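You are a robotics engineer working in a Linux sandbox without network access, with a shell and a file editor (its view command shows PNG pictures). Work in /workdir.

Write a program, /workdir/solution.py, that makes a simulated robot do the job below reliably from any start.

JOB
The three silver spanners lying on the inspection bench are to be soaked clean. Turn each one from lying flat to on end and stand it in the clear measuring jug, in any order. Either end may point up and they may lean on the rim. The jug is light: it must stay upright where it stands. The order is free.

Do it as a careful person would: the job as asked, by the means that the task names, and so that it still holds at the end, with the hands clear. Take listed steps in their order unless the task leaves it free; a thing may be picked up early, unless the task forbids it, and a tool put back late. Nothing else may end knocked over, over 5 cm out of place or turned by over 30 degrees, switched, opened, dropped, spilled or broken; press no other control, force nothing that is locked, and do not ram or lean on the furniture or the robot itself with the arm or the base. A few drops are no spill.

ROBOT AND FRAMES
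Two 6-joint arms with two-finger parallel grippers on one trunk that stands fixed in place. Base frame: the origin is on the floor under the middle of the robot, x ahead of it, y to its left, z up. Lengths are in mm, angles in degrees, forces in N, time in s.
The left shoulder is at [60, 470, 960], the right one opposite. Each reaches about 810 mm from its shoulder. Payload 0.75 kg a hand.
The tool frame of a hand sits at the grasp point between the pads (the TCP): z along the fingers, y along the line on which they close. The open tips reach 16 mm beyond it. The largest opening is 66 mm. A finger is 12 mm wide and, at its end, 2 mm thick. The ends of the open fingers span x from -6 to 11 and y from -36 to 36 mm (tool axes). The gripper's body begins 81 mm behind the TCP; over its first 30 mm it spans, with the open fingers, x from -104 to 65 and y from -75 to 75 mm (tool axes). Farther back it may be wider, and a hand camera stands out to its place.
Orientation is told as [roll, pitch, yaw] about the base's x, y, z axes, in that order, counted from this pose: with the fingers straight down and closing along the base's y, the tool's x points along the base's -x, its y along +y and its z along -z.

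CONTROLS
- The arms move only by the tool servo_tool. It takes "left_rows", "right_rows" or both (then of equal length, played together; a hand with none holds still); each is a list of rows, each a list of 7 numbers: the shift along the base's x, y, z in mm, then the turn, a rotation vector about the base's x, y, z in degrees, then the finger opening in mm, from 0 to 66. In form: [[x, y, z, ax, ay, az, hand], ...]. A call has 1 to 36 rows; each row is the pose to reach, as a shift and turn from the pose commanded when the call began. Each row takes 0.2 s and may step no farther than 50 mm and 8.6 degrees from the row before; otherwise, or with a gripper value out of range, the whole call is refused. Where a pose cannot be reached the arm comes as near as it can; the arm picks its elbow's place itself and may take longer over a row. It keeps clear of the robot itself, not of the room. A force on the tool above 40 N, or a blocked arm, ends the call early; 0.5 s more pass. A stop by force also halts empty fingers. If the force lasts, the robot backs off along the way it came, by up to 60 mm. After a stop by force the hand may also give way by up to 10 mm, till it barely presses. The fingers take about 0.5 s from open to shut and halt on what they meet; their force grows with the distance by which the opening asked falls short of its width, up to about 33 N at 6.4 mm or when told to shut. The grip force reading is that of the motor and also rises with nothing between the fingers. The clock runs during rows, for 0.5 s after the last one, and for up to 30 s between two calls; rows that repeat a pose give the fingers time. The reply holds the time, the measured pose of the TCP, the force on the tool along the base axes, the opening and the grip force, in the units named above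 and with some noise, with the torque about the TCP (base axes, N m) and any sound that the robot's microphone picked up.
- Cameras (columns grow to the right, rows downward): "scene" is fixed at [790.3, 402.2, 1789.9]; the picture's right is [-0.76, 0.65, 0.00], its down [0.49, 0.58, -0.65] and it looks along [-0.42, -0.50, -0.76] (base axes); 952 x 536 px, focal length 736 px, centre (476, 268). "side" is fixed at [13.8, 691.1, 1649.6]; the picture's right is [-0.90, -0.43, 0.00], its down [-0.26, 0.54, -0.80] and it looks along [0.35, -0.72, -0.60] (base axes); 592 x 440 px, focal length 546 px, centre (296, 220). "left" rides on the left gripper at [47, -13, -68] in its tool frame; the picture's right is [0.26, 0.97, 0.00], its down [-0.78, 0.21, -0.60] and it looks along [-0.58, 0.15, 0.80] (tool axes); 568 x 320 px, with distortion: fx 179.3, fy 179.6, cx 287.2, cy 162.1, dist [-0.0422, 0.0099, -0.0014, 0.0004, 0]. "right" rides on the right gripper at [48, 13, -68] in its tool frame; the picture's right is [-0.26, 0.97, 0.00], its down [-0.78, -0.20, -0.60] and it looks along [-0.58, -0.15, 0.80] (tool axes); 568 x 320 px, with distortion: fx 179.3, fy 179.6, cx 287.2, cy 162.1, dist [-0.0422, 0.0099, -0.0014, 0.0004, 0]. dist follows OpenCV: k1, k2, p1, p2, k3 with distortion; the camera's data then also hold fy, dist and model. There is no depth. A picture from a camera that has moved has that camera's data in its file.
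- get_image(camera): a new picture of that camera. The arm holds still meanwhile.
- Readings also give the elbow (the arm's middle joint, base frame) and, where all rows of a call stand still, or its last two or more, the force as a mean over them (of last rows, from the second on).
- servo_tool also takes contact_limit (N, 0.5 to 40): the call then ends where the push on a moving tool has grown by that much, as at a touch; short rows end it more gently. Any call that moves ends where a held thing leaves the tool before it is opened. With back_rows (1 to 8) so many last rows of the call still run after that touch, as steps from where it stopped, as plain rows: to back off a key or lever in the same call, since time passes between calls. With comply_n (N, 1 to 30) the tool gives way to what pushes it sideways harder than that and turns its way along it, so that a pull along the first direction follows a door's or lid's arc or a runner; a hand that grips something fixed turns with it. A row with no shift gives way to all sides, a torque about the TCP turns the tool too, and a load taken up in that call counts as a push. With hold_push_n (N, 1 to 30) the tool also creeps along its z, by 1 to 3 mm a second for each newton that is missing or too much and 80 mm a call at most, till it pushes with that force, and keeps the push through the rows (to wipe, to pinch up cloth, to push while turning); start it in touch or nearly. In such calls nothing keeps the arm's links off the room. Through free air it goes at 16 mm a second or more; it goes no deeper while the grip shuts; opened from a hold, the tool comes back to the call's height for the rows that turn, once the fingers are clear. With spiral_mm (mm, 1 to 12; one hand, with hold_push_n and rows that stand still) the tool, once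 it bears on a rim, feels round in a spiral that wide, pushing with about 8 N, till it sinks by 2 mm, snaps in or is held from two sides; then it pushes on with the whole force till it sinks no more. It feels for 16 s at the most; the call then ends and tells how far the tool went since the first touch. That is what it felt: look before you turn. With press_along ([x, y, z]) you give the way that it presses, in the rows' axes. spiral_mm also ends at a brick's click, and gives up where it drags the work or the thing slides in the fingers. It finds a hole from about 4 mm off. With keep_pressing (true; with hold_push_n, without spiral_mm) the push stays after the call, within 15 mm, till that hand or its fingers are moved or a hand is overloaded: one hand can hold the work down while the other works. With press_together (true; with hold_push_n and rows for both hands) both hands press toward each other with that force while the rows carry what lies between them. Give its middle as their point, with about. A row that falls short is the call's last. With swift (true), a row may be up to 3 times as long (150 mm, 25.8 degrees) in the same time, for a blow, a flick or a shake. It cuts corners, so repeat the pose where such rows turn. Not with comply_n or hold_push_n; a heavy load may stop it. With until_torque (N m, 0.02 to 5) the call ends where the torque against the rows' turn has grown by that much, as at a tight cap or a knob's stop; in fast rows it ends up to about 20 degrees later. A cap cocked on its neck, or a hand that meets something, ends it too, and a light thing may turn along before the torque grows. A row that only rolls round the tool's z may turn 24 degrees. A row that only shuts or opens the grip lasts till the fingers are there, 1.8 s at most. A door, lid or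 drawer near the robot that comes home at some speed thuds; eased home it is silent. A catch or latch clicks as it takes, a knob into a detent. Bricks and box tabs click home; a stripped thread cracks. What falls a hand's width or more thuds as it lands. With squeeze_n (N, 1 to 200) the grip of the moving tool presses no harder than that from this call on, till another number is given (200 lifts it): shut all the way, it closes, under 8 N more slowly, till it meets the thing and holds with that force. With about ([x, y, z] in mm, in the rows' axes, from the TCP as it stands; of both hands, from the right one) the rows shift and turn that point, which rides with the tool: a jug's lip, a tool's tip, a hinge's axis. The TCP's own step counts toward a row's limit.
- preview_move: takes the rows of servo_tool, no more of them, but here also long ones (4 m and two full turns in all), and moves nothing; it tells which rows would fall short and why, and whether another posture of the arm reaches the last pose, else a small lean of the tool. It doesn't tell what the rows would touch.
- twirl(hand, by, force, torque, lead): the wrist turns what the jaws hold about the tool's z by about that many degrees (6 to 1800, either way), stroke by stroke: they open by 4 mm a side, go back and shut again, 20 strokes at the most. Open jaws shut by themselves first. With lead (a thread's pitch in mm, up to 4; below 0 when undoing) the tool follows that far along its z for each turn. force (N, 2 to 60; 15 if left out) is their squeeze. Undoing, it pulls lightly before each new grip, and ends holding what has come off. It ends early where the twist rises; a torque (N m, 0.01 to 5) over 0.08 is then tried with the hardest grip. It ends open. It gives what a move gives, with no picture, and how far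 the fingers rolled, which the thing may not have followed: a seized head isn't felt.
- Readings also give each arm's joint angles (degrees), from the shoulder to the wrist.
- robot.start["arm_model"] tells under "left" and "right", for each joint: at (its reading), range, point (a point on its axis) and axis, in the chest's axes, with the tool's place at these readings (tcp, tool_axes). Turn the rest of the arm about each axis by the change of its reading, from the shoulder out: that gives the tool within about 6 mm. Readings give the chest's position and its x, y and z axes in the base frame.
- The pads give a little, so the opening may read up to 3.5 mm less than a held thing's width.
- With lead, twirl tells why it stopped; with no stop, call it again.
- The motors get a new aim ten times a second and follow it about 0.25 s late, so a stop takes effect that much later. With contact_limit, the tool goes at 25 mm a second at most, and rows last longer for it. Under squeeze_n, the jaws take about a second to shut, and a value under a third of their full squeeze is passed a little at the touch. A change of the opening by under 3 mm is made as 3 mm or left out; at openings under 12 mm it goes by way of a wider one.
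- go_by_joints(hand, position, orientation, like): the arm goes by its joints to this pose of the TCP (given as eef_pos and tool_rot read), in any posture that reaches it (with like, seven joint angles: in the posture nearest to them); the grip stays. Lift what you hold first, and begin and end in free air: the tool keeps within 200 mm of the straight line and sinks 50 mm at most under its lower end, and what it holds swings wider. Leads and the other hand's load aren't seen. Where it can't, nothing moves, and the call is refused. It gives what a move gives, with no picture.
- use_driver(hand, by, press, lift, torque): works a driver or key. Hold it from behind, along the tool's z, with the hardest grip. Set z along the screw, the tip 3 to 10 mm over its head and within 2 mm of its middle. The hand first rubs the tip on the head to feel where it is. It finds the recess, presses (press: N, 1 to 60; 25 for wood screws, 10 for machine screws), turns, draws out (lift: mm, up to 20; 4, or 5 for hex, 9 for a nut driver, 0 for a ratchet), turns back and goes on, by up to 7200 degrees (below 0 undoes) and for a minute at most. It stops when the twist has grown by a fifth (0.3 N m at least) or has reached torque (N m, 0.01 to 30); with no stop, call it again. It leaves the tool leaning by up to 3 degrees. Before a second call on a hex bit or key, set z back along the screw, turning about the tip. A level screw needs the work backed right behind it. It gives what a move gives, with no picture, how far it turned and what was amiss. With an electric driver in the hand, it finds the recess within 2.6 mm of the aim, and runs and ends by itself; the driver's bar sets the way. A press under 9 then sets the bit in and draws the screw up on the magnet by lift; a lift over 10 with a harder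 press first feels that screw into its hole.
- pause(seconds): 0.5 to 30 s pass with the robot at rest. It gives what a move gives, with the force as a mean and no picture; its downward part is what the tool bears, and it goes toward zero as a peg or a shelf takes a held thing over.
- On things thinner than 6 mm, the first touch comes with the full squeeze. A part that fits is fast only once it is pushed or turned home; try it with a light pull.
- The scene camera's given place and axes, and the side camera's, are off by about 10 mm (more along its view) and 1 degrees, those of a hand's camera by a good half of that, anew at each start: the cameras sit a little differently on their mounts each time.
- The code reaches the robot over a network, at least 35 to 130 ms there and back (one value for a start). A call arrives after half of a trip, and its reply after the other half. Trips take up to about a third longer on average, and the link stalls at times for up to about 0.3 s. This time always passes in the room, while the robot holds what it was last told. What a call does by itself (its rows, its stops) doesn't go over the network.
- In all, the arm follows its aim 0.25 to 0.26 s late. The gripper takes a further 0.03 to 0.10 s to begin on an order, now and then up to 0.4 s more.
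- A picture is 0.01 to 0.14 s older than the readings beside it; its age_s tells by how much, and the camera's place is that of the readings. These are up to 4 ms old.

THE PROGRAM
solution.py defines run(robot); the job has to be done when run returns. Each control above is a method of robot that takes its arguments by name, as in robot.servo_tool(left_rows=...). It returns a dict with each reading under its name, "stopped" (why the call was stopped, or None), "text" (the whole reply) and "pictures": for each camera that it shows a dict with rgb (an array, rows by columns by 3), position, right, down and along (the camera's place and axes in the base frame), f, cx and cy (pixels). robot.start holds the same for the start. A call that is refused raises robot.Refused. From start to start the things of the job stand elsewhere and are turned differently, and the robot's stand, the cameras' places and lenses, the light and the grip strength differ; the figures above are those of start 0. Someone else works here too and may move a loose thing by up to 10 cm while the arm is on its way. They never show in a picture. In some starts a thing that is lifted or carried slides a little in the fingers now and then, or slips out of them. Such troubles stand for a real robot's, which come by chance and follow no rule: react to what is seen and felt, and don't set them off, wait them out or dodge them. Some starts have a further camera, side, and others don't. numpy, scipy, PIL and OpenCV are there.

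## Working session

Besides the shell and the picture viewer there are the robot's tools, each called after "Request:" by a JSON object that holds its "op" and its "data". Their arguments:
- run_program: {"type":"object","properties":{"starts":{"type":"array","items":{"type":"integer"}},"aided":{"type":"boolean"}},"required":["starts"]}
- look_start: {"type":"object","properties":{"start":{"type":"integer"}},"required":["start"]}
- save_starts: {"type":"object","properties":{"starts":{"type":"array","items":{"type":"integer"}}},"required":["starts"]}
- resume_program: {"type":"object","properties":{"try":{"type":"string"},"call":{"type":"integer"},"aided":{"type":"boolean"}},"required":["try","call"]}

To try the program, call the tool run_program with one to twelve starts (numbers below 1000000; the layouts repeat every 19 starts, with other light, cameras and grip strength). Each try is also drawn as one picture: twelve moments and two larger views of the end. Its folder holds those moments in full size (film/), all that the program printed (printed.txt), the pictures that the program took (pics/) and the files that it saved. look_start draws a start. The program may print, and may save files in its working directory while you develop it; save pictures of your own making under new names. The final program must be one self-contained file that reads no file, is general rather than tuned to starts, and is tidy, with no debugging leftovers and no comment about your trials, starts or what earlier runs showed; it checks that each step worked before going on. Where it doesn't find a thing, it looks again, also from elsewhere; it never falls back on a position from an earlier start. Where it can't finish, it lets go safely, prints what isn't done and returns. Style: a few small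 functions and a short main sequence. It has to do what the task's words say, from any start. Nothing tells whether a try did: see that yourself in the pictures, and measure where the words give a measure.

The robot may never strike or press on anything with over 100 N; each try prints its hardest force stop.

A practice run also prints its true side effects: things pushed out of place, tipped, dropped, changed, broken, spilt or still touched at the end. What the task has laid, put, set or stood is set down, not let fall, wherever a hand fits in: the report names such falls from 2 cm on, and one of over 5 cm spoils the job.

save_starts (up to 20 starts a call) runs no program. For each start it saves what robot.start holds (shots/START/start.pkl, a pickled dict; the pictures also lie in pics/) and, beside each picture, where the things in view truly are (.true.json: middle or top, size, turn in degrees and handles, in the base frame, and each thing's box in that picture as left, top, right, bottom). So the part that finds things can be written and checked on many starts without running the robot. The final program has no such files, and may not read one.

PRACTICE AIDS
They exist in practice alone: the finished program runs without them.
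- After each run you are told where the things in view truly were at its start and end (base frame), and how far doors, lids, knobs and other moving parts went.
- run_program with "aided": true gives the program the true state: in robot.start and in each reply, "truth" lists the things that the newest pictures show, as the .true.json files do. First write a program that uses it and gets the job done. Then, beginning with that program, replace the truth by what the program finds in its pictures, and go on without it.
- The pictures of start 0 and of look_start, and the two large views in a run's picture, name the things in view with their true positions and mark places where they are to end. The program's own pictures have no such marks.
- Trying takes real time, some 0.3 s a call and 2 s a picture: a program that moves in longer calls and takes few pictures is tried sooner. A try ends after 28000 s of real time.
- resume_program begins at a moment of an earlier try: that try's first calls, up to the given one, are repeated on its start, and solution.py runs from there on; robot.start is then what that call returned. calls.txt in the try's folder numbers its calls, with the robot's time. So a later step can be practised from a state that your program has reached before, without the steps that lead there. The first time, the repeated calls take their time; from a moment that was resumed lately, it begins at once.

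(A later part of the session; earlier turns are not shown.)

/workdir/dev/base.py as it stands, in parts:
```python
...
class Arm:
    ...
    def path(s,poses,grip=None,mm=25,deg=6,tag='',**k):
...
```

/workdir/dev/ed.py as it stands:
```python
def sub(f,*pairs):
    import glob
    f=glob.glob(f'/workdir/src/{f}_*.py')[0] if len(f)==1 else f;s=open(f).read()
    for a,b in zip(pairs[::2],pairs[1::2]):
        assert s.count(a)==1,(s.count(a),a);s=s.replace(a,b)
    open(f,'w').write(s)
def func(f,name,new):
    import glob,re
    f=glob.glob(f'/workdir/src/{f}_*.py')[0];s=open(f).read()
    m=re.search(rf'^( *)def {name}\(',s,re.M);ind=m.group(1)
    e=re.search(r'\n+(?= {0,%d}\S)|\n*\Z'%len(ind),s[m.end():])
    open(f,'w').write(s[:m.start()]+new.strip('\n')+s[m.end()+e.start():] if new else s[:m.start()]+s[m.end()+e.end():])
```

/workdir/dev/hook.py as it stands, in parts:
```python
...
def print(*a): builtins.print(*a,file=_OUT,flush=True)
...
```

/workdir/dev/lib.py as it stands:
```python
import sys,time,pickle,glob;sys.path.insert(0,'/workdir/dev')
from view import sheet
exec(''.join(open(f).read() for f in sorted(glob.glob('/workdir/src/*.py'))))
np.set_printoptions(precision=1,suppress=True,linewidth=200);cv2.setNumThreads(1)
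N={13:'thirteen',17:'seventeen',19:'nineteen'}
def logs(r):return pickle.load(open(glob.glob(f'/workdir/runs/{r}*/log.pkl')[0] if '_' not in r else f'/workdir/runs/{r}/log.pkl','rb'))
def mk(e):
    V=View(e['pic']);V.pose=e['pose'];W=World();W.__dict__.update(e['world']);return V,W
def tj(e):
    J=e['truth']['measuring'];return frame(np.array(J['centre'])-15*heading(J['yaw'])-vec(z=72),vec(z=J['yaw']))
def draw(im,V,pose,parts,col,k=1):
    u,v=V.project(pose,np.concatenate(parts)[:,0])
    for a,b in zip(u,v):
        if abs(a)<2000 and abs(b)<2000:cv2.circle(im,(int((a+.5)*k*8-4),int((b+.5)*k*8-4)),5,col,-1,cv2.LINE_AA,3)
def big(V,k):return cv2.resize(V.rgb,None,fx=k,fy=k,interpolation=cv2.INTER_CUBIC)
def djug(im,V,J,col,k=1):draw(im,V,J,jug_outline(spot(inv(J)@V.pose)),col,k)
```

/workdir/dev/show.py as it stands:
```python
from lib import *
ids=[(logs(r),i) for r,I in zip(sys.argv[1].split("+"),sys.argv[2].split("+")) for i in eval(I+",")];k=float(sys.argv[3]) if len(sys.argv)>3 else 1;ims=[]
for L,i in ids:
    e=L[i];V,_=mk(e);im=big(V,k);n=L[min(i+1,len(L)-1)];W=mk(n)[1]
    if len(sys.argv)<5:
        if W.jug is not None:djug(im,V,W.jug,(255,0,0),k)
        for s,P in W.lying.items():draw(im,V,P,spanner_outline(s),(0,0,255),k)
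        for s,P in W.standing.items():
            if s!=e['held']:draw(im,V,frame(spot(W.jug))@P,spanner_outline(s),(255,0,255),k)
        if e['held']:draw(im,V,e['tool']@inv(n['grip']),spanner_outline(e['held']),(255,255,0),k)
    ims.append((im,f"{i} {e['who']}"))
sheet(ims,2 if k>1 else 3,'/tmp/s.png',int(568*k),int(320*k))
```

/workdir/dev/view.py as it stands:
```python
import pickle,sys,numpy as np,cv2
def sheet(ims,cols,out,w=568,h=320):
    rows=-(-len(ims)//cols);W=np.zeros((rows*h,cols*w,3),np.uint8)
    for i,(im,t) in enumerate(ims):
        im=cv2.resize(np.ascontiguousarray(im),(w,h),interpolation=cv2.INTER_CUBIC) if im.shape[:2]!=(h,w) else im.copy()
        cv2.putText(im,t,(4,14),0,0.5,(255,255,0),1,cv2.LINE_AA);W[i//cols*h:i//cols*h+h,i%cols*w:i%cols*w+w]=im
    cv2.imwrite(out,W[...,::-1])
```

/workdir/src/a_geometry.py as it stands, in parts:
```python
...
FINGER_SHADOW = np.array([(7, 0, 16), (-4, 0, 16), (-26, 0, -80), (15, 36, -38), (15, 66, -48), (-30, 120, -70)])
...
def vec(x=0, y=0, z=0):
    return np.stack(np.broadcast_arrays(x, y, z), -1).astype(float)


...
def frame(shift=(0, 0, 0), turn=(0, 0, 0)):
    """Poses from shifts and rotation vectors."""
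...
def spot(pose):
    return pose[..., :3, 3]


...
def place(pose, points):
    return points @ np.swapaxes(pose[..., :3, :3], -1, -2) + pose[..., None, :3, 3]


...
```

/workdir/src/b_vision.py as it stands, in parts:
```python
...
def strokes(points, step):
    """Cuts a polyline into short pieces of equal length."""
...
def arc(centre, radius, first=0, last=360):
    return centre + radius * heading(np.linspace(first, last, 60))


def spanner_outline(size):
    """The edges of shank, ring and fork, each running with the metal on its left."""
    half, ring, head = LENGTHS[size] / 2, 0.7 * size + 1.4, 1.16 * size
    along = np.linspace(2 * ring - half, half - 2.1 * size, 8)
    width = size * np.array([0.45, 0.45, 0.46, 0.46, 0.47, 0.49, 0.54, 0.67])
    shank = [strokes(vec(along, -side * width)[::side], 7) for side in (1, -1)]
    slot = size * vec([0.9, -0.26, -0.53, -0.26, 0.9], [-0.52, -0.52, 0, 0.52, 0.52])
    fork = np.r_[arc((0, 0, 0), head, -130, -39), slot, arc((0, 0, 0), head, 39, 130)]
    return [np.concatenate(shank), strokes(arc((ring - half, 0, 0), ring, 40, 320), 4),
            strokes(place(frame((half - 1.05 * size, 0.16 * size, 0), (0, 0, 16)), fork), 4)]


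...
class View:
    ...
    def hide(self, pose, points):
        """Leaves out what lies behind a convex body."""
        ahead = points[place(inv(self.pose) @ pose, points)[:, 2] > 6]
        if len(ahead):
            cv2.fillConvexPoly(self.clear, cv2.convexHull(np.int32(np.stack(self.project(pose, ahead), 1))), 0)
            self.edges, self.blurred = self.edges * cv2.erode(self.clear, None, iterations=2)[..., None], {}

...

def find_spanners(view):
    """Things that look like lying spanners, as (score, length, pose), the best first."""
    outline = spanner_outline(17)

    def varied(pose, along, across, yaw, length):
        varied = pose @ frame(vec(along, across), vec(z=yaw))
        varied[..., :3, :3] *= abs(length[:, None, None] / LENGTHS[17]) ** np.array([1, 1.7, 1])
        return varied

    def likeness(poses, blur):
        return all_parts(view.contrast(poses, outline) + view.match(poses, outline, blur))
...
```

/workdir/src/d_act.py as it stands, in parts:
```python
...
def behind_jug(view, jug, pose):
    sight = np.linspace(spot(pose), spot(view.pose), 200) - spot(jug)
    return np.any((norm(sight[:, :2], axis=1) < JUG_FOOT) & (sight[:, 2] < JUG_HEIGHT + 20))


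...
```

```bash
cd /workdir/dev; python3 show.py 036_start343+036_start346 29,31,35+24,25,26 0.9 raw; grep -E '^plan_stand' ../runs/036_start343/out.txt | tail -4 | cut -c1-100; grep -E '^(plan_pick|note_spanners|fit_from|fit_astride|Trying)' ../runs/036_start346/out.txt | tail -32 | grep -v 'note_spanners:  ->' | cut -c1-120
```

```text
plan_stand: 14.5 foot[-1.  5.] lean18 az-19 tool-14 q[ 542.   48.   70.  -16.   45. -153.] entry[ 53
plan_stand: 17.7 foot[ -4. -23.] lean19 az5 tool-27 q[ 532.   52.   72.  -38.   42. -138.] entry[ 51
plan_stand: 20.5 foot[ -3. -24.] lean18 az12 tool-18 q[ 503.   48.   72.  -39.   29. -140.] entry[ 4
plan_stand: 18.1 foot[ -3. -24.] lean19 az11 tool-19 q[ 509.   49.   71.  -37.   32. -142.] entry[ 4
fit_from_near: 0.51 shift [11.   5.1  2.3] turn [ 4.   1.6 -2.2] err [247.5 115.7  -9.7] (1.1s)
fit_astride: 0.09 [  6.2 -10.9   7.8] (0.2s)
Trying again: the spanner is not between the fingers as planned
plan_pick: left 19 tip[38.  0. -6.] lean44 az18 side6 drag to [410.6  75.2 866. ] (2.2s)
Trying again: the spanner is not where it was
```

View /tmp/s.png

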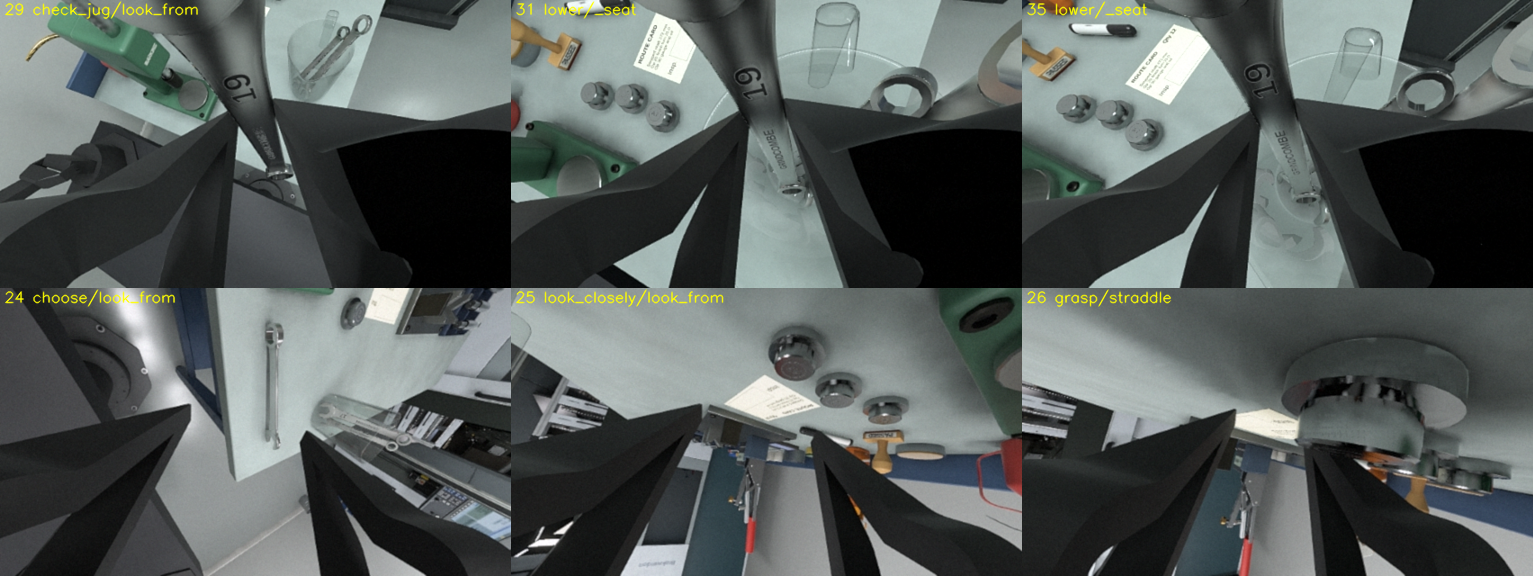

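```bash
cd /workdir && cat > /tmp/e.py <<'E'
import sys;sys.path.insert(0,'/workdir/dev')
from ed import *
sub('b','''def spanner_outline(size):
    """The edges of shank, ring and fork, each running with the metal on its left."""''','''def spanner_outline(size, breadth=1):
    """The edges of shank, ring and fork, each running with the metal on its left. One on its edge shows less breadth."""''',
'''    return [np.concatenate(shank), strokes(arc((ring - half, 0, 0), ring, 40, 320), 4),
            strokes(place(frame((half - 1.05 * size, 0.16 * size, 0), (0, 0, 16)), fork), 4)]
''','''    fork = place(frame((half - 1.05 * size, 0.16 * size, 0), (0, 0, 16)), fork)
    parts = np.concatenate(shank), strokes(arc((ring - half, 0, 0), ring, 40, 320), 4), strokes(fork, 4)
    return [part * (1, breadth, 1) for part in parts]
''','def find_spanners(view):','def find_spanners(view, breadth=1):','outline = spanner_outline(17)','outline = spanner_outline(17, breadth)')
E
python3 /tmp/e.py; cd dev; cat > t_onedge.py <<'E'
from lib import *
L=logs(sys.argv[1]);s=int(sys.argv[2])
def one(i):
    e=L[i];V,W=mk(e);o=f"{i} {e['who'][:6]}"
    for side in (1,-1):V.hide(e['tool'],(FINGER_SHADOW+vec(y=e['open']/2))*(1,side,1))
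    for b in (1,0.6,0.4):o+=f' |{b}: '+' '.join(f"{sc:.2f}/{l:.0f}@{norm(spot(P)-e['truth'][N[s]]['centre']):.0f}" for sc,l,P in find_spanners(V,b) if not behind_jug(V,W.jug,P))
    return o
from multiprocessing import Pool
print('\n'.join(x for x in Pool(2).map(one,range(int(sys.argv[3]),len(L))) if '@' in x or 'choose' in x))
E
export OMP_NUM_THREADS=1 OPENBLAS_NUM_THREADS=1; python3 t_onedge.py 036_start346 19 23; grep -A60 '#118' ../runs/036_start346/out.txt | grep -E '^(note_spanners|fit_from|Trying)' | cut -c1-100; ls ../runs/036_start346/pics | grep -E 'scene|side' | tail -3
```

```text
23 choose |1:  |0.6:  |0.4: 
24 choose |1: 0.65/226@293 |0.6:  |0.4: 
27 choose |1: 0.65/230@279 |0.6:  |0.4: 
29 grasp/ |1:  |0.6: 0.61/218@514 |0.4: 0.64/209@507
30 choose |1:  |0.6:  |0.4: 
31 choose |1:  |0.6:  |0.4: 
32 choose |1:  |0.6:  |0.4: 
33 choose |1:  |0.6:  |0.4: 
34 choose |1:  |0.6:  |0.4: 
35 next_s |1:  |0.6: 0.68/168@357 |0.4: 0.67/164@355
38 next_s |1:  |0.6: 0.63/221@479 |0.4: 
42 next_s |1:  |0.6:  |0.4: 0.61/209@707
44 next_s |1:  |0.6:  |0.4: 0.62/156@709
Trying again: the spanner slipped out
note_spanners:  ->  (1.0s)
note_spanners: 0.63/219 -> 19:[264.1 113.1 -12. ] y177 (1.1s)
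fit_from_near: 0.49 shift [-1.5 -3.7  1.5] turn [1.8 1.9 1. ] err [265.7 116.8 -10.5] (1.1s)
Trying again: the spanner is not between the fingers as planned
note_spanners: 0.65/231 -> 19:[258.6 120.5 -12. ] y178 (1.2s)
fit_from_near: 0.51 shift [11.   5.1  2.3] turn [ 4.   1.6 -2.2] err [247.5 115.7  -9.7] (1.1s)
241_scene.png
242_side.json
242_side.png
```

```bash
cd /workdir; wc -l src/*.py; cat src/a_geometry.py src/b_vision.py
```

```text
  144 src/a_geometry.py
  308 src/b_vision.py
  295 src/c_plan.py
  443 src/d_act.py
 1190 total
"""Stands three spanners on end in a measuring jug.

Lengths are in mm and angles in degrees; poses are 4 x 4 matrices in the base frame.
A spanner's x points to its fork. A grip is the tool's pose in the frame of a spanner.
"""
from collections import Counter
from itertools import permutations, product

import cv2
import numpy as np
from numpy.linalg import inv, norm
from scipy.spatial.transform import Rotation

BENCH = 860.0
WORK_AREA = np.array([[150, -600], [800, 600]])
LENGTHS = {13: 175.0, 17: 202.0, 19: 216.0}
JUG_HEIGHT, JUG_FLOOR = 145.0, 4.0
JUG_FOOT, JUG_RIM, JUG_SPOUT = 50.0, 59.0, 70.0
PRESS_GREEN = 9.0
PRESS_BODY = [((-55, -125, 0), (55, 100, 22)), ((-30, 10, 22), (30, 80, 170)), ((-30, -100, 170), (30, 80, 240))]
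PRESS_ROOM = [((-60, -135, 0), (60, 135, 22)), ((-50, -110, 0), (50, 110, 330)), ((-70, -45, 0), (70, 45, 455))]

SHOULDERS = {"left": np.array([60.0, 470, 960]), "right": np.array([60.0, -470, 960])}
LINK, WRIST_TO_TCP = 303.0, 200.0
HAND_BODY = [((-15, -75, -108), (19, 75, -81)), ((-25, -25, -200), (25, 25, -81)),
             ((44, -24, -87), (65, 24, -67)), ((-106, -21, -142), (-58, 21, -102))]
FINGERTIP = (4, 0, 16)
FINGER_SHADOW = np.array([(7, 0, 16), (-4, 0, 16), (-26, 0, -80), (15, 36, -38), (15, 66, -48), (-30, 120, -70)])
OPEN, WIDEST = 42.0, 66.0
# A spanner is let go at this lean, with its foot so far beside the jug's middle that others fit in next to it.
LEAN, LANE = 18.0, 21.0
# How far the left and the right arm swing inward, one survey after the other, while something is missing.
LOOKOUTS = [(-15, -15), (30, -15), (-15, 30), (60, -15), (-15, 60), (10, 10)]
STEPS, KNOCKS = 60, 5


# ---------------------------------------------------------------- geometry

def vec(x=0, y=0, z=0):
    return np.stack(np.broadcast_arrays(x, y, z), -1).astype(float)


def heading(angle):
    return vec(np.cos(np.radians(angle)), np.sin(np.radians(angle)))


def bearing(v):
    return np.degrees(np.arctan2(v[..., 1], v[..., 0]))


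def unit(v):
    return v / norm(v, axis=-1, keepdims=True)


def excess(value, limit, step):
    return (np.maximum(value - limit, 0) / step) ** 2


def frame(shift=(0, 0, 0), turn=(0, 0, 0)):
    """Poses from shifts and rotation vectors."""
    shift, turn = np.broadcast_arrays(np.asarray(shift, float), np.radians(turn))
    pose = np.zeros(shift.shape[:-1] + (4, 4))
    pose[..., :3, :3] = Rotation.from_rotvec(turn.reshape(-1, 3).copy()).as_matrix().reshape(shift.shape + (3,))
    pose[..., :3, 3], pose[..., 3, 3] = shift, 1
    return pose


def spot(pose):
    return pose[..., :3, 3]


def turn_between(first, second):
    return Rotation.from_matrix(second[:3, :3] @ first[:3, :3].T).as_rotvec(degrees=True)


def raised(pose, height):
    return frame(vec(z=height)) @ pose


def flat(pose, height):
    """The pose laid flat at a height over the bench, with the same side up."""
    return frame((*pose[:2, 3], BENCH + height), vec(z=bearing(pose[:3, 0]))) @ frame(turn=vec(180 * (pose[2, 2] < 0)))


def on_end(size, end, foot, up, facing):
    """Spanners with the fork (end 1) or the ring (end -1) toward up, the other end at foot and their z toward facing."""
    x = unit(up) * end
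    y = unit(np.cross(heading(facing), x))
    poses = frame(foot + unit(up) * LENGTHS[size] / 2)
    poses[..., :3, :3] = np.stack([x, y, np.cross(x, y)], -1)
    return poses


def at_rest(size, end, foot, leaning, facing):
    """Spanners that stand on the jug's floor and lean on its rim, as shifts from the jug."""
    along = np.sum(foot * heading(leaning), -1, keepdims=True)
    to_rim = np.sqrt(abs(along ** 2 + (JUG_RIM - 6) ** 2 - np.sum(foot ** 2, -1, keepdims=True))) - along
    return on_end(size, end, foot + vec(z=JUG_FLOOR), heading(leaning) * to_rim + vec(z=JUG_HEIGHT - JUG_FLOOR), facing)


def foot_of(size, pose):
    return spot(pose) - pose[..., :3, 0] * np.sign(pose[..., 2, :1]) * LENGTHS[size] / 2


def about(point, turn):
    return frame(point, turn) @ frame(-point)


def blend(first, second, shares):
    """The poses that lie these shares of the straight way from the first to the second."""
    part = np.asarray(shares)[..., None]
    return frame(part * spot(second - first)) @ about(spot(first), part * turn_between(first, second)) @ first


def all_ways_round(pose):
    """A spanner as it is, turned over, and both of these end for end."""
    return pose @ frame(turn=[(0, 0, 0), (180, 0, 0), (0, 180, 0), (0, 0, 180)])


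def place(pose, points):
    return points @ np.swapaxes(pose[..., :3, :3], -1, -2) + pose[..., None, :3, 3]


def grid(*axes):
    return np.stack(np.meshgrid(*axes, indexing="ij"), -1).reshape(-1, len(axes))


def fill(boxes, step):
    """Points throughout boxes that are given by their lowest and highest corners."""
    return np.concatenate([grid(*(np.linspace(a, b, int((b - a) / step) + 2) for a, b in zip(*box))) for box in boxes])


def search(score, spread, rounds, count=300):
    """Narrows a random cloud of parameters down on the best score(parameters, round)."""
    rng = np.random.default_rng(0)
    cloud = rng.normal(size=(count * 6, len(spread)))
    for stage in rounds:
        value = score(cloud * spread, stage)
        best = cloud[np.argsort(-value)[:count // 10]]
        a, b, c = best[rng.integers(len(best), size=(3, count))]
        cloud = np.r_[best, a + (b - c) * rng.uniform(0.1, 0.7, (count, 1)) + rng.normal(size=a.shape) * 0.02 * stage]
    return best[0] * spread, value.max()


# ---------------------------------------------------------------- seeing

def strokes(points, step):
    """Cuts a polyline into short pieces of equal length."""
    points = np.asarray(points, float)
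    run = np.r_[0, np.cumsum(norm(np.diff(points, axis=0), axis=1))]
    cuts = np.linspace(0, run[-1], max(2, round(run[-1] / step) + 1))
    line = np.stack([np.interp(cuts, run, column) for column in points.T], 1)
    return np.stack([line[:-1], line[1:]], 1)


def arc(centre, radius, first=0, last=360):
    return centre + radius * heading(np.linspace(first, last, 60))


def spanner_outline(size, breadth=1):
    """The edges of shank, ring and fork, each running with the metal on its left. One on its edge shows less breadth."""
    half, ring, head = LENGTHS[size] / 2, 0.7 * size + 1.4, 1.16 * size
    along = np.linspace(2 * ring - half, half - 2.1 * size, 8)
    width = size * np.array([0.45, 0.45, 0.46, 0.46, 0.47, 0.49, 0.54, 0.67])
    shank = [strokes(vec(along, -side * width)[::side], 7) for side in (1, -1)]
    slot = size * vec([0.9, -0.26, -0.53, -0.26, 0.9], [-0.52, -0.52, 0, 0.52, 0.52])
    fork = np.r_[arc((0, 0, 0), head, -130, -39), slot, arc((0, 0, 0), head, 39, 130)]
    fork = place(frame((half - 1.05 * size, 0.16 * size, 0), (0, 0, 16)), fork)
    parts = np.concatenate(shank), strokes(arc((ring - half, 0, 0), ring, 40, 320), 4), strokes(fork, 4)
    return [part * (1, breadth, 1) for part in parts]


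def spanner_boxes(size):
    half, ring, head, shank = LENGTHS[size] / 2, 0.7 * size + 1.4, 1.14 * size, 0.55 * size
    return [((-half, -ring, -5), (2 * ring - half, ring, 5)), ((-half, -shank, -3), (half, shank, 3)),
            ((half - 1.8 * head, -head, -4), (half, head, 4))]


def silhouette(size, eye):
    """The outline as seen from a point so near that the spanner's thickness shows."""
    parts = []
    for part, thickness in zip(spanner_outline(size), (0.18, 0.64, 0.4)):
        inward = np.cross(vec(z=1), part[:, 1] - part[:, 0])
        face = np.sign(np.sum(inward * (eye - part[:, 0]), 1) * eye[2])
        parts.append(part + vec(z=face * size * thickness / 2)[:, None])
    return parts


def jug_outline(eye):
    """Rim, foot and flanks of the jug as seen from a point in its own frame."""
    slant = (JUG_FOOT + (JUG_RIM - JUG_FOOT) * eye[2] / JUG_HEIGHT) / norm(eye[:2])
    sides = heading(bearing(eye) + np.degrees(np.arccos(min(slant, 0.95))) * np.array([1, -1]))
    flanks = [strokes([side * JUG_FOOT, side * JUG_RIM + vec(z=JUG_HEIGHT)], 7) for side in sides]
    return [strokes(arc((0, 0, JUG_HEIGHT), JUG_RIM), 7), strokes(arc((0, 0, 2), JUG_FOOT), 7), np.concatenate(flanks)]


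class View:
    """A picture with its camera, ready for matching outlines against its edges."""

    def __init__(self, picture):
        self.lens, self.rgb, self.blurred = picture, np.uint8(picture["rgb"]), {}
        self.focal = np.array([picture["f"], picture.get("fy", picture["f"])])
        self.centre = np.array([picture["cx"], picture["cy"]]) - 0.5
        self.dist = np.array(picture.get("dist", np.zeros(5)), float)
        self.pose = frame(picture["position"])
        self.pose[:3, :3] = np.c_[picture["right"], picture["down"], picture["along"]]
        self.grey = cv2.GaussianBlur(self.rgb.astype(np.float32).mean(2), (0, 0), 0.6)
        red, green, blue = cv2.split(cv2.GaussianBlur(self.rgb.astype(np.float32), (0, 0), 0.9))
        self.green = (2 * green - red - blue) / (red + green + blue + 60) / 0.012
        self.colour = np.dstack([np.log(self.grey + 8) / 0.2, self.green])
        self.clear, self.pivot = np.ones(self.grey.shape, np.uint8), spot(self.pose)
        gx, gy = cv2.Scharr(self.grey, -1, 1, 0) / 32, cv2.Scharr(self.grey, -1, 0, 1) / 32
        power = gx * gx + gy * gy
        self.edges = np.dstack([gy * gy - gx * gx, -2 * gx * gy]) / (power + 8 * np.percentile(power, 30) + 0.3)[..., None]

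    def project(self, poses, points):
        """Columns and rows of the points at each pose."""
        x, y, z = np.moveaxis(np.float32(inv(self.pose) @ poses)[..., :3, :] @ np.float32(np.c_[points, np.ones(len(points))].T), -2, 0)
        x, y = np.where(z > 5, x, 1e3) / np.maximum(z, 5), y / np.maximum(z, 5)
        k1, k2, p1, p2, _, fx, fy, cx, cy = np.float32([*self.dist, *self.focal, *self.centre])
        r = np.minimum(x * x + y * y, 6)
        bulge = 1 + k1 * r + k2 * r * r + 2 * p1 * y + 2 * p2 * x
        return cx + fx * (x * bulge + p2 * r), cy + fy * (y * bulge + p1 * r)

    def hide(self, pose, points):
        """Leaves out what lies behind a convex body."""
        ahead = points[place(inv(self.pose) @ pose, points)[:, 2] > 6]
        if len(ahead):
            cv2.fillConvexPoly(self.clear, cv2.convexHull(np.int32(np.stack(self.project(pose, ahead), 1))), 0)
            self.edges, self.blurred = self.edges * cv2.erode(self.clear, None, iterations=2)[..., None], {}

    def hide_spanner(self, size, pose):
        for box in spanner_boxes(size):
            self.hide(pose, fill([box], 8))

    def shows(self, poses, points):
        return cv2.remap(self.clear, *self.project(poses.reshape(-1, 4, 4), points), cv2.INTER_NEAREST) > 0

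    def on_bench(self, pixels):
        """Where the pixels lie if they show something as high as a lying spanner."""
        flat = cv2.undistortPoints((pixels.reshape(-1, 1, 2) - self.centre) / self.focal, np.eye(3), self.dist)
        rays = vec(*flat[:, 0].T, 1) @ self.pose[:3, :3].T
        return spot(self.pose) + rays * (BENCH + 6 - self.pose[2, 3]) / np.minimum(rays[:, 2:], -0.01)

    def contrast(self, poses, parts):
        """For each pose and part: how well steel inside the outline stands out from the pale green bench."""
        pieces = np.concatenate(parts)
        inward = unit(np.cross(vec(z=1), pieces[:, 1] - pieces[:, 0]))
        inside, outside = (cv2.remap(self.colour, *self.project(poses, pieces.mean(1) + step * inward), cv2.INTER_LINEAR)
                           for step in (2.5, -6))
        ground = np.median(outside[:, ::5], axis=1, keepdims=True)
        ground = ground + np.clip(outside - ground, -2, 0) * (0.7, 0)
        inside, outside = inside - ground, outside - ground
        steel = np.clip(0.6 - np.mean(np.tanh(inside[..., 1]), 1, keepdims=True), 0, 1) * (ground[:, :1, 1] < PRESS_GREEN)
        fit = np.exp(-outside[..., 0] ** 2 - outside[..., 1] ** 2) - np.exp(-inside[..., 0] ** 2 - inside[..., 1] ** 2)
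        return by_part(fit, parts) * steel

    def match(self, poses, parts, blur):
        """For each pose and part: how well the picture's edges run along the outline."""
        if blur not in self.blurred:
            self.blurred[blur] = cv2.GaussianBlur(self.edges, (0, 0), blur) - 0.7 * cv2.GaussianBlur(self.edges, (0, 0), 3 * blur)
        u, v = self.project(poses, np.concatenate(parts).swapaxes(0, 1).reshape(-1, 3))
        (u, next_u), (v, next_v) = np.hsplit(u, 2), np.hsplit(v, 2)
        du, dv = next_u - u, next_v - v
        seen = cv2.remap(self.blurred[blur], u + du / 2, v + dv / 2, cv2.INTER_LINEAR)
        return by_part((seen[..., 0] * (du * du - dv * dv) + seen[..., 1] * 2 * du * dv) / (du * du + dv * dv + 1e-6), parts)


def by_part(fit, parts):
    return np.stack([piece.mean(1) for piece in np.hsplit(fit, np.cumsum([len(part) for part in parts])[:-1])], 1)


def all_parts(fits, strict=0.5):
    """A score for a whole outline; the stricter, the more it counts that every part is seen."""
    return (1 - strict) * fits.mean(1) + strict * fits.min(1)


def best_apart(poses, score, count, gap):
    """The best of many poses, no two of them nearer than the gap."""
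    value = np.concatenate([score(batch) for batch in np.array_split(poses, len(poses) // 4000 + 1)])
    for _ in range(count):
        if value.max() > 0:
            best = poses[value.argmax()]
            value[norm(spot(poses) - spot(best), axis=1) < gap] = 0
            yield best


def find_spanners(view, breadth=1):
    """Things that look like lying spanners, as (score, length, pose), the best first."""
    outline = spanner_outline(17, breadth)

    def varied(pose, along, across, yaw, length):
        varied = pose @ frame(vec(along, across), vec(z=yaw))
        varied[..., :3, :3] *= abs(length[:, None, None] / LENGTHS[17]) ** np.array([1, 1.7, 1])
        return varied

    def likeness(poses, blur):
        return all_parts(view.contrast(poses, outline) + view.match(poses, outline, blur))

    lines = cv2.createLineSegmentDetector().detect(np.uint8(view.grey))[0]
    ends = view.on_bench(np.zeros(4) if lines is None else lines).reshape(-1, 2, 3)
    seeds = [frame((a + b) / 2, vec(z=bearing(b - a))) for a, b in ends
             if 40 < norm(b - a) < 220 and np.all((a[:2] > WORK_AREA[0]) & (a[:2] < WORK_AREA[1]))]
    if not seeds:
        return []
    seeds = varied(np.array(seeds)[:, None], *grid(np.arange(-49, 50, 7), (-7, 0, 7), (0, 180), (175, 195, 215)).T)
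    found = []
    for seed in best_apart(seeds.reshape(-1, 4, 4), lambda poses: view.contrast(poses, outline).mean(1), 8, 30):
        length, start = norm(seed[:3, 0]) * LENGTHS[17], frame(spot(seed), vec(z=bearing(seed[:3, 0])))
        for side in all_ways_round(start):
            x, score = search(lambda x, blur: likeness(varied(side, *(x + (0, 0, 0, length)).T), blur), (6, 2, 2, 12), (2, 2, 1, 1, 1), 100)
            pose, span = side @ frame(vec(*x[:2]), vec(z=x[2])), length + x[3]
            whole = view.shows(pose, vec([-span / 2 - 25, span / 2 + 25])).all()
            if score > (0.6 if whole else 0.8) and 155 < span < 250:
                found.append((score, span, pose))
    found.sort(key=lambda item: -item[0])
    return [item for i, item in enumerate(found) if not any(overlap(item[2], other[2]) for other in found[:i])]


def overlap(first, second):
    """Whether two poses are those of one and the same spanner."""
    between = inv(first) @ second
    return abs(between[0, 3]) < 150 and abs(between[1, 3]) < 20 and abs(between[0, 0]) > 0.97


def find_jug(view, area=WORK_AREA):
    """The place within the area that looks most like the jug, as (score, pose)."""
    places = grid(*(np.arange(a, b, 4) for a, b in area.T), [BENCH])
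    to_eye = spot(view.pose) - places
    outline = jug_outline(vec(np.median(norm(to_eye[:, :2], axis=1)), 0, to_eye[0, 2]))
    seeds = best_apart(frame(places, vec(z=bearing(to_eye))), lambda poses: all_parts(view.match(poses, outline, 2)), 8, 20)
    return best_of(fit_jug(view, seed, 10, 2) for seed in seeds)


def fit_jug(view, jug, shift, tilt):
    outline = jug_outline(spot(inv(jug) @ view.pose))
    return fit(view, jug, outline, (shift, shift, 5, tilt, tilt, 0), (4, 3, 3, 2, 2, 1.5, 1.5, 1, 1, 1))


def fit_mouth(view, jug):
    """Fits the jug from straight above, where only an arc of it shows past the fingers."""
    circles = [strokes(arc((0, 0, height), radius), 3) for height, radius in ((JUG_HEIGHT, JUG_RIM), (2, JUG_FOOT))]
    shifts = grid(range(-22, 23), range(-22, 23), [0])
    scores = view.match(frame(shifts) @ jug, circles, 1) @ (0.7, 0.3) - (norm(shifts, axis=1) / 180) ** 2
    return scores.max(), frame(shifts[scores.argmax()]) @ jug


def fit_lying(view, size, pose):
    return fit(view, pose, spanner_outline(size), (12, 12, 4, 2, 2.5, 4), (4, 3, 3, 2, 2, 1.5, 1.5, 1.5), lying=True)


def fit_held(view, size, pose):
    outline = silhouette(size, spot(inv(pose) @ view.pose))
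    return fit(view, pose, outline, (7, 1, 2, 1, 5, 1.5), (8, 6, 6, 4, 4, 4, 3, 3, 3, 2, 2, 2, 2), strict=0, count=500)


def fit_astride(view, size, pose):
    """Fits the shank and the nearer head of a spanner that lies between the open fingers."""
    eye = spot(inv(pose) @ view.pose)
    shank, ring, fork = silhouette(size, eye)
    blurs = (8, 6, 6, 4, 4, 3, 3, 2, 2, 2, 1.5, 1.5, 1, 1, 1)
    return fit(view, pose, [shank, fork if eye[0] > 0 else ring], (7, 6, 3, 1, 3, 3), blurs, strict=0.9, count=500)


def fit_from_near(view, size, pose):
    """Fits a lying spanner whose nearer head is large enough to show which end is which."""
    ways = all_ways_round(best_of(fit_lying(view, size, guess) for guess in pose @ frame(vec(y=[0, -14, 14])))[1])
    fits = [fit_lying(view, size, way) for way in ways]
    scores = [score + fit_astride(view, size, way)[0] for (score, _), way in zip(fits, ways)]
    return fits[np.argmax(np.add(scores, (0.06, 0.02, 0, 0)))]


def fit_standing(view, size, pose, jug):
    """Fits a spanner that leans in the jug, where its foot may have slid; gives (score, shift from the jug)."""
    end, outline, spread = np.sign(pose[2, 0]), spanner_outline(size), np.array([16, 16, 16, 20])
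    foot = foot_of(size, pose) * (1, 1, 0)

    def varied(x, y, swing, twist):
        return at_rest(size, end, foot + vec(x, y), bearing(end * pose[:3, 0]) + swing, bearing(pose[:3, 2]) + swing + twist)

    def score(x, blur):
        poses = jug @ varied(*x.T)
        edge_on = excess(0.35, abs(unit(spot(inv(poses) @ view.pose))[:, 2]), 0.5)
        doubt = 0.005 / blur * np.sum((x / spread) ** 2, 1) + excess(norm(foot[:2] + x[:, :2], axis=1), JUG_FOOT - 6, 20)
        return view.match(poses, outline, blur).mean(1) - doubt - edge_on

    x, value = search(score, spread, (3, 2, 2, 1.5, 1.5, 1, 1, 1), 500)
    return value, varied(*x)


def fit(view, pose, outline, spread, blurs, lying=False, strict=0.5, count=300):
    """Shifts and turns an outline near a pose till its parts in view lie on the picture's edges; gives (score, pose)."""
    shown = [view.shows(pose, part[:, 0])[0] for part in outline]
    outline = [part[pieces] for part, pieces in zip(outline, shown) if pieces.mean() > 0.25]
    if not outline:
        return 0, pose
    pivot = spot(inv(pose) @ frame(view.pivot))

    def varied(x):
        return pose @ frame(x[..., :3] - np.cross(np.radians(x[..., 3:]), pivot) * (0, 0, 1), x[..., 3:])

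    def score(x, blur):
        poses, doubt = varied(x), np.sum((x / np.maximum(spread, 1e-9)) ** 2, 1)
        if lying:
            return all_parts(view.match(poses, outline, blur) + view.contrast(poses, outline)) - 0.015 * doubt
        return all_parts(view.match(poses, outline, blur), strict) - 0.005 / blur * doubt

    x, value = search(score, spread, blurs, count)
    return value * np.concatenate(shown).mean() ** 0.5, varied(x)


def find_press(views):
    """The pose of the green press, which towers over everything else near the spanners, or None."""
    votes = [np.float32(np.where(view.green > PRESS_GREEN, 1, -0.7 * (view.grey > 70)))[::4, ::4].copy() for view in views]
    body, corners = fill(PRESS_BODY, 60), fill(PRESS_BODY, 1000)

    def on_green(poses):
        return sum(cv2.remap(vote, *np.divide(view.project(poses, body), 4), cv2.INTER_LINEAR).mean(1) for view, vote in zip(views, votes))

    def covered(poses):
        total = np.zeros(len(poses))
        for view, vote in zip(views, votes):
            for i, boxes in enumerate(np.int32(np.dstack(view.project(poses, corners)) / 4 + 0.5).reshape(len(poses), -1, 8, 2)):
                mask = np.zeros(vote.shape, np.uint8)
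                for box in boxes[abs(boxes).max((1, 2)) < 500]:
                    cv2.fillConvexPoly(mask, cv2.convexHull(box), 1)
                total[i] += vote[mask > 0].sum() / (np.sum(vote > 0) + 300)
        return total

    def refined(seed):
        x, score = search(lambda x, _: covered(seed @ frame(x * (1, 1, 0), x * (0, 0, 1))), (60, 60, 30), (2, 2, 1, 1, 1, 1), 200)
        return score, seed @ frame(x * (1, 1, 0), x * (0, 0, 1))

    x, y, yaw = grid(*(np.arange(a, b, 25) for a, b in WORK_AREA.T), np.arange(0, 360, 45)).T
    seeds = best_apart(frame(vec(x, y, BENCH), vec(z=yaw)), on_green, 1, 0)
    return best_of(refined(seed @ frame(turn=vec(z=yaw))) for seed in seeds for yaw in (0, 90, 180, 270))[1]


def find_mount(view, tool, opening):
    """Where the hand camera truly sits on the tool, from where it sees the fingertips; gives (score, pose)."""
    edges = [vec([12, 7, -3, -13], side * (opening / 2 + np.array([5.5, 0, 0, 1.2])), [-4, 16, 16, -24]) for side in (1, -1)]
    outline = [strokes(edge[i:i + 2], 2) for edge in edges for i in range(3)]
    shifts = grid(np.arange(-21, 22, 1.5), np.arange(-21, 22, 1.5), np.arange(-39, 40, 2)) @ view.pose[:3, :3].T
    seeds = best_apart(frame(shifts) @ tool, lambda poses: all_parts(view.match(poses, outline, 2)), 4, 5)
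    score, fingers = best_of(fit(view, seed, outline, (2, 2, 2, 0.4, 0.4, 0.4), (1.5, 1, 1, 1, 1)) for seed in [tool, *seeds])
    return score, inv(fingers) @ view.pose


def best_of(results):
    return max(results, key=lambda result: result[0], default=(0, None))
```

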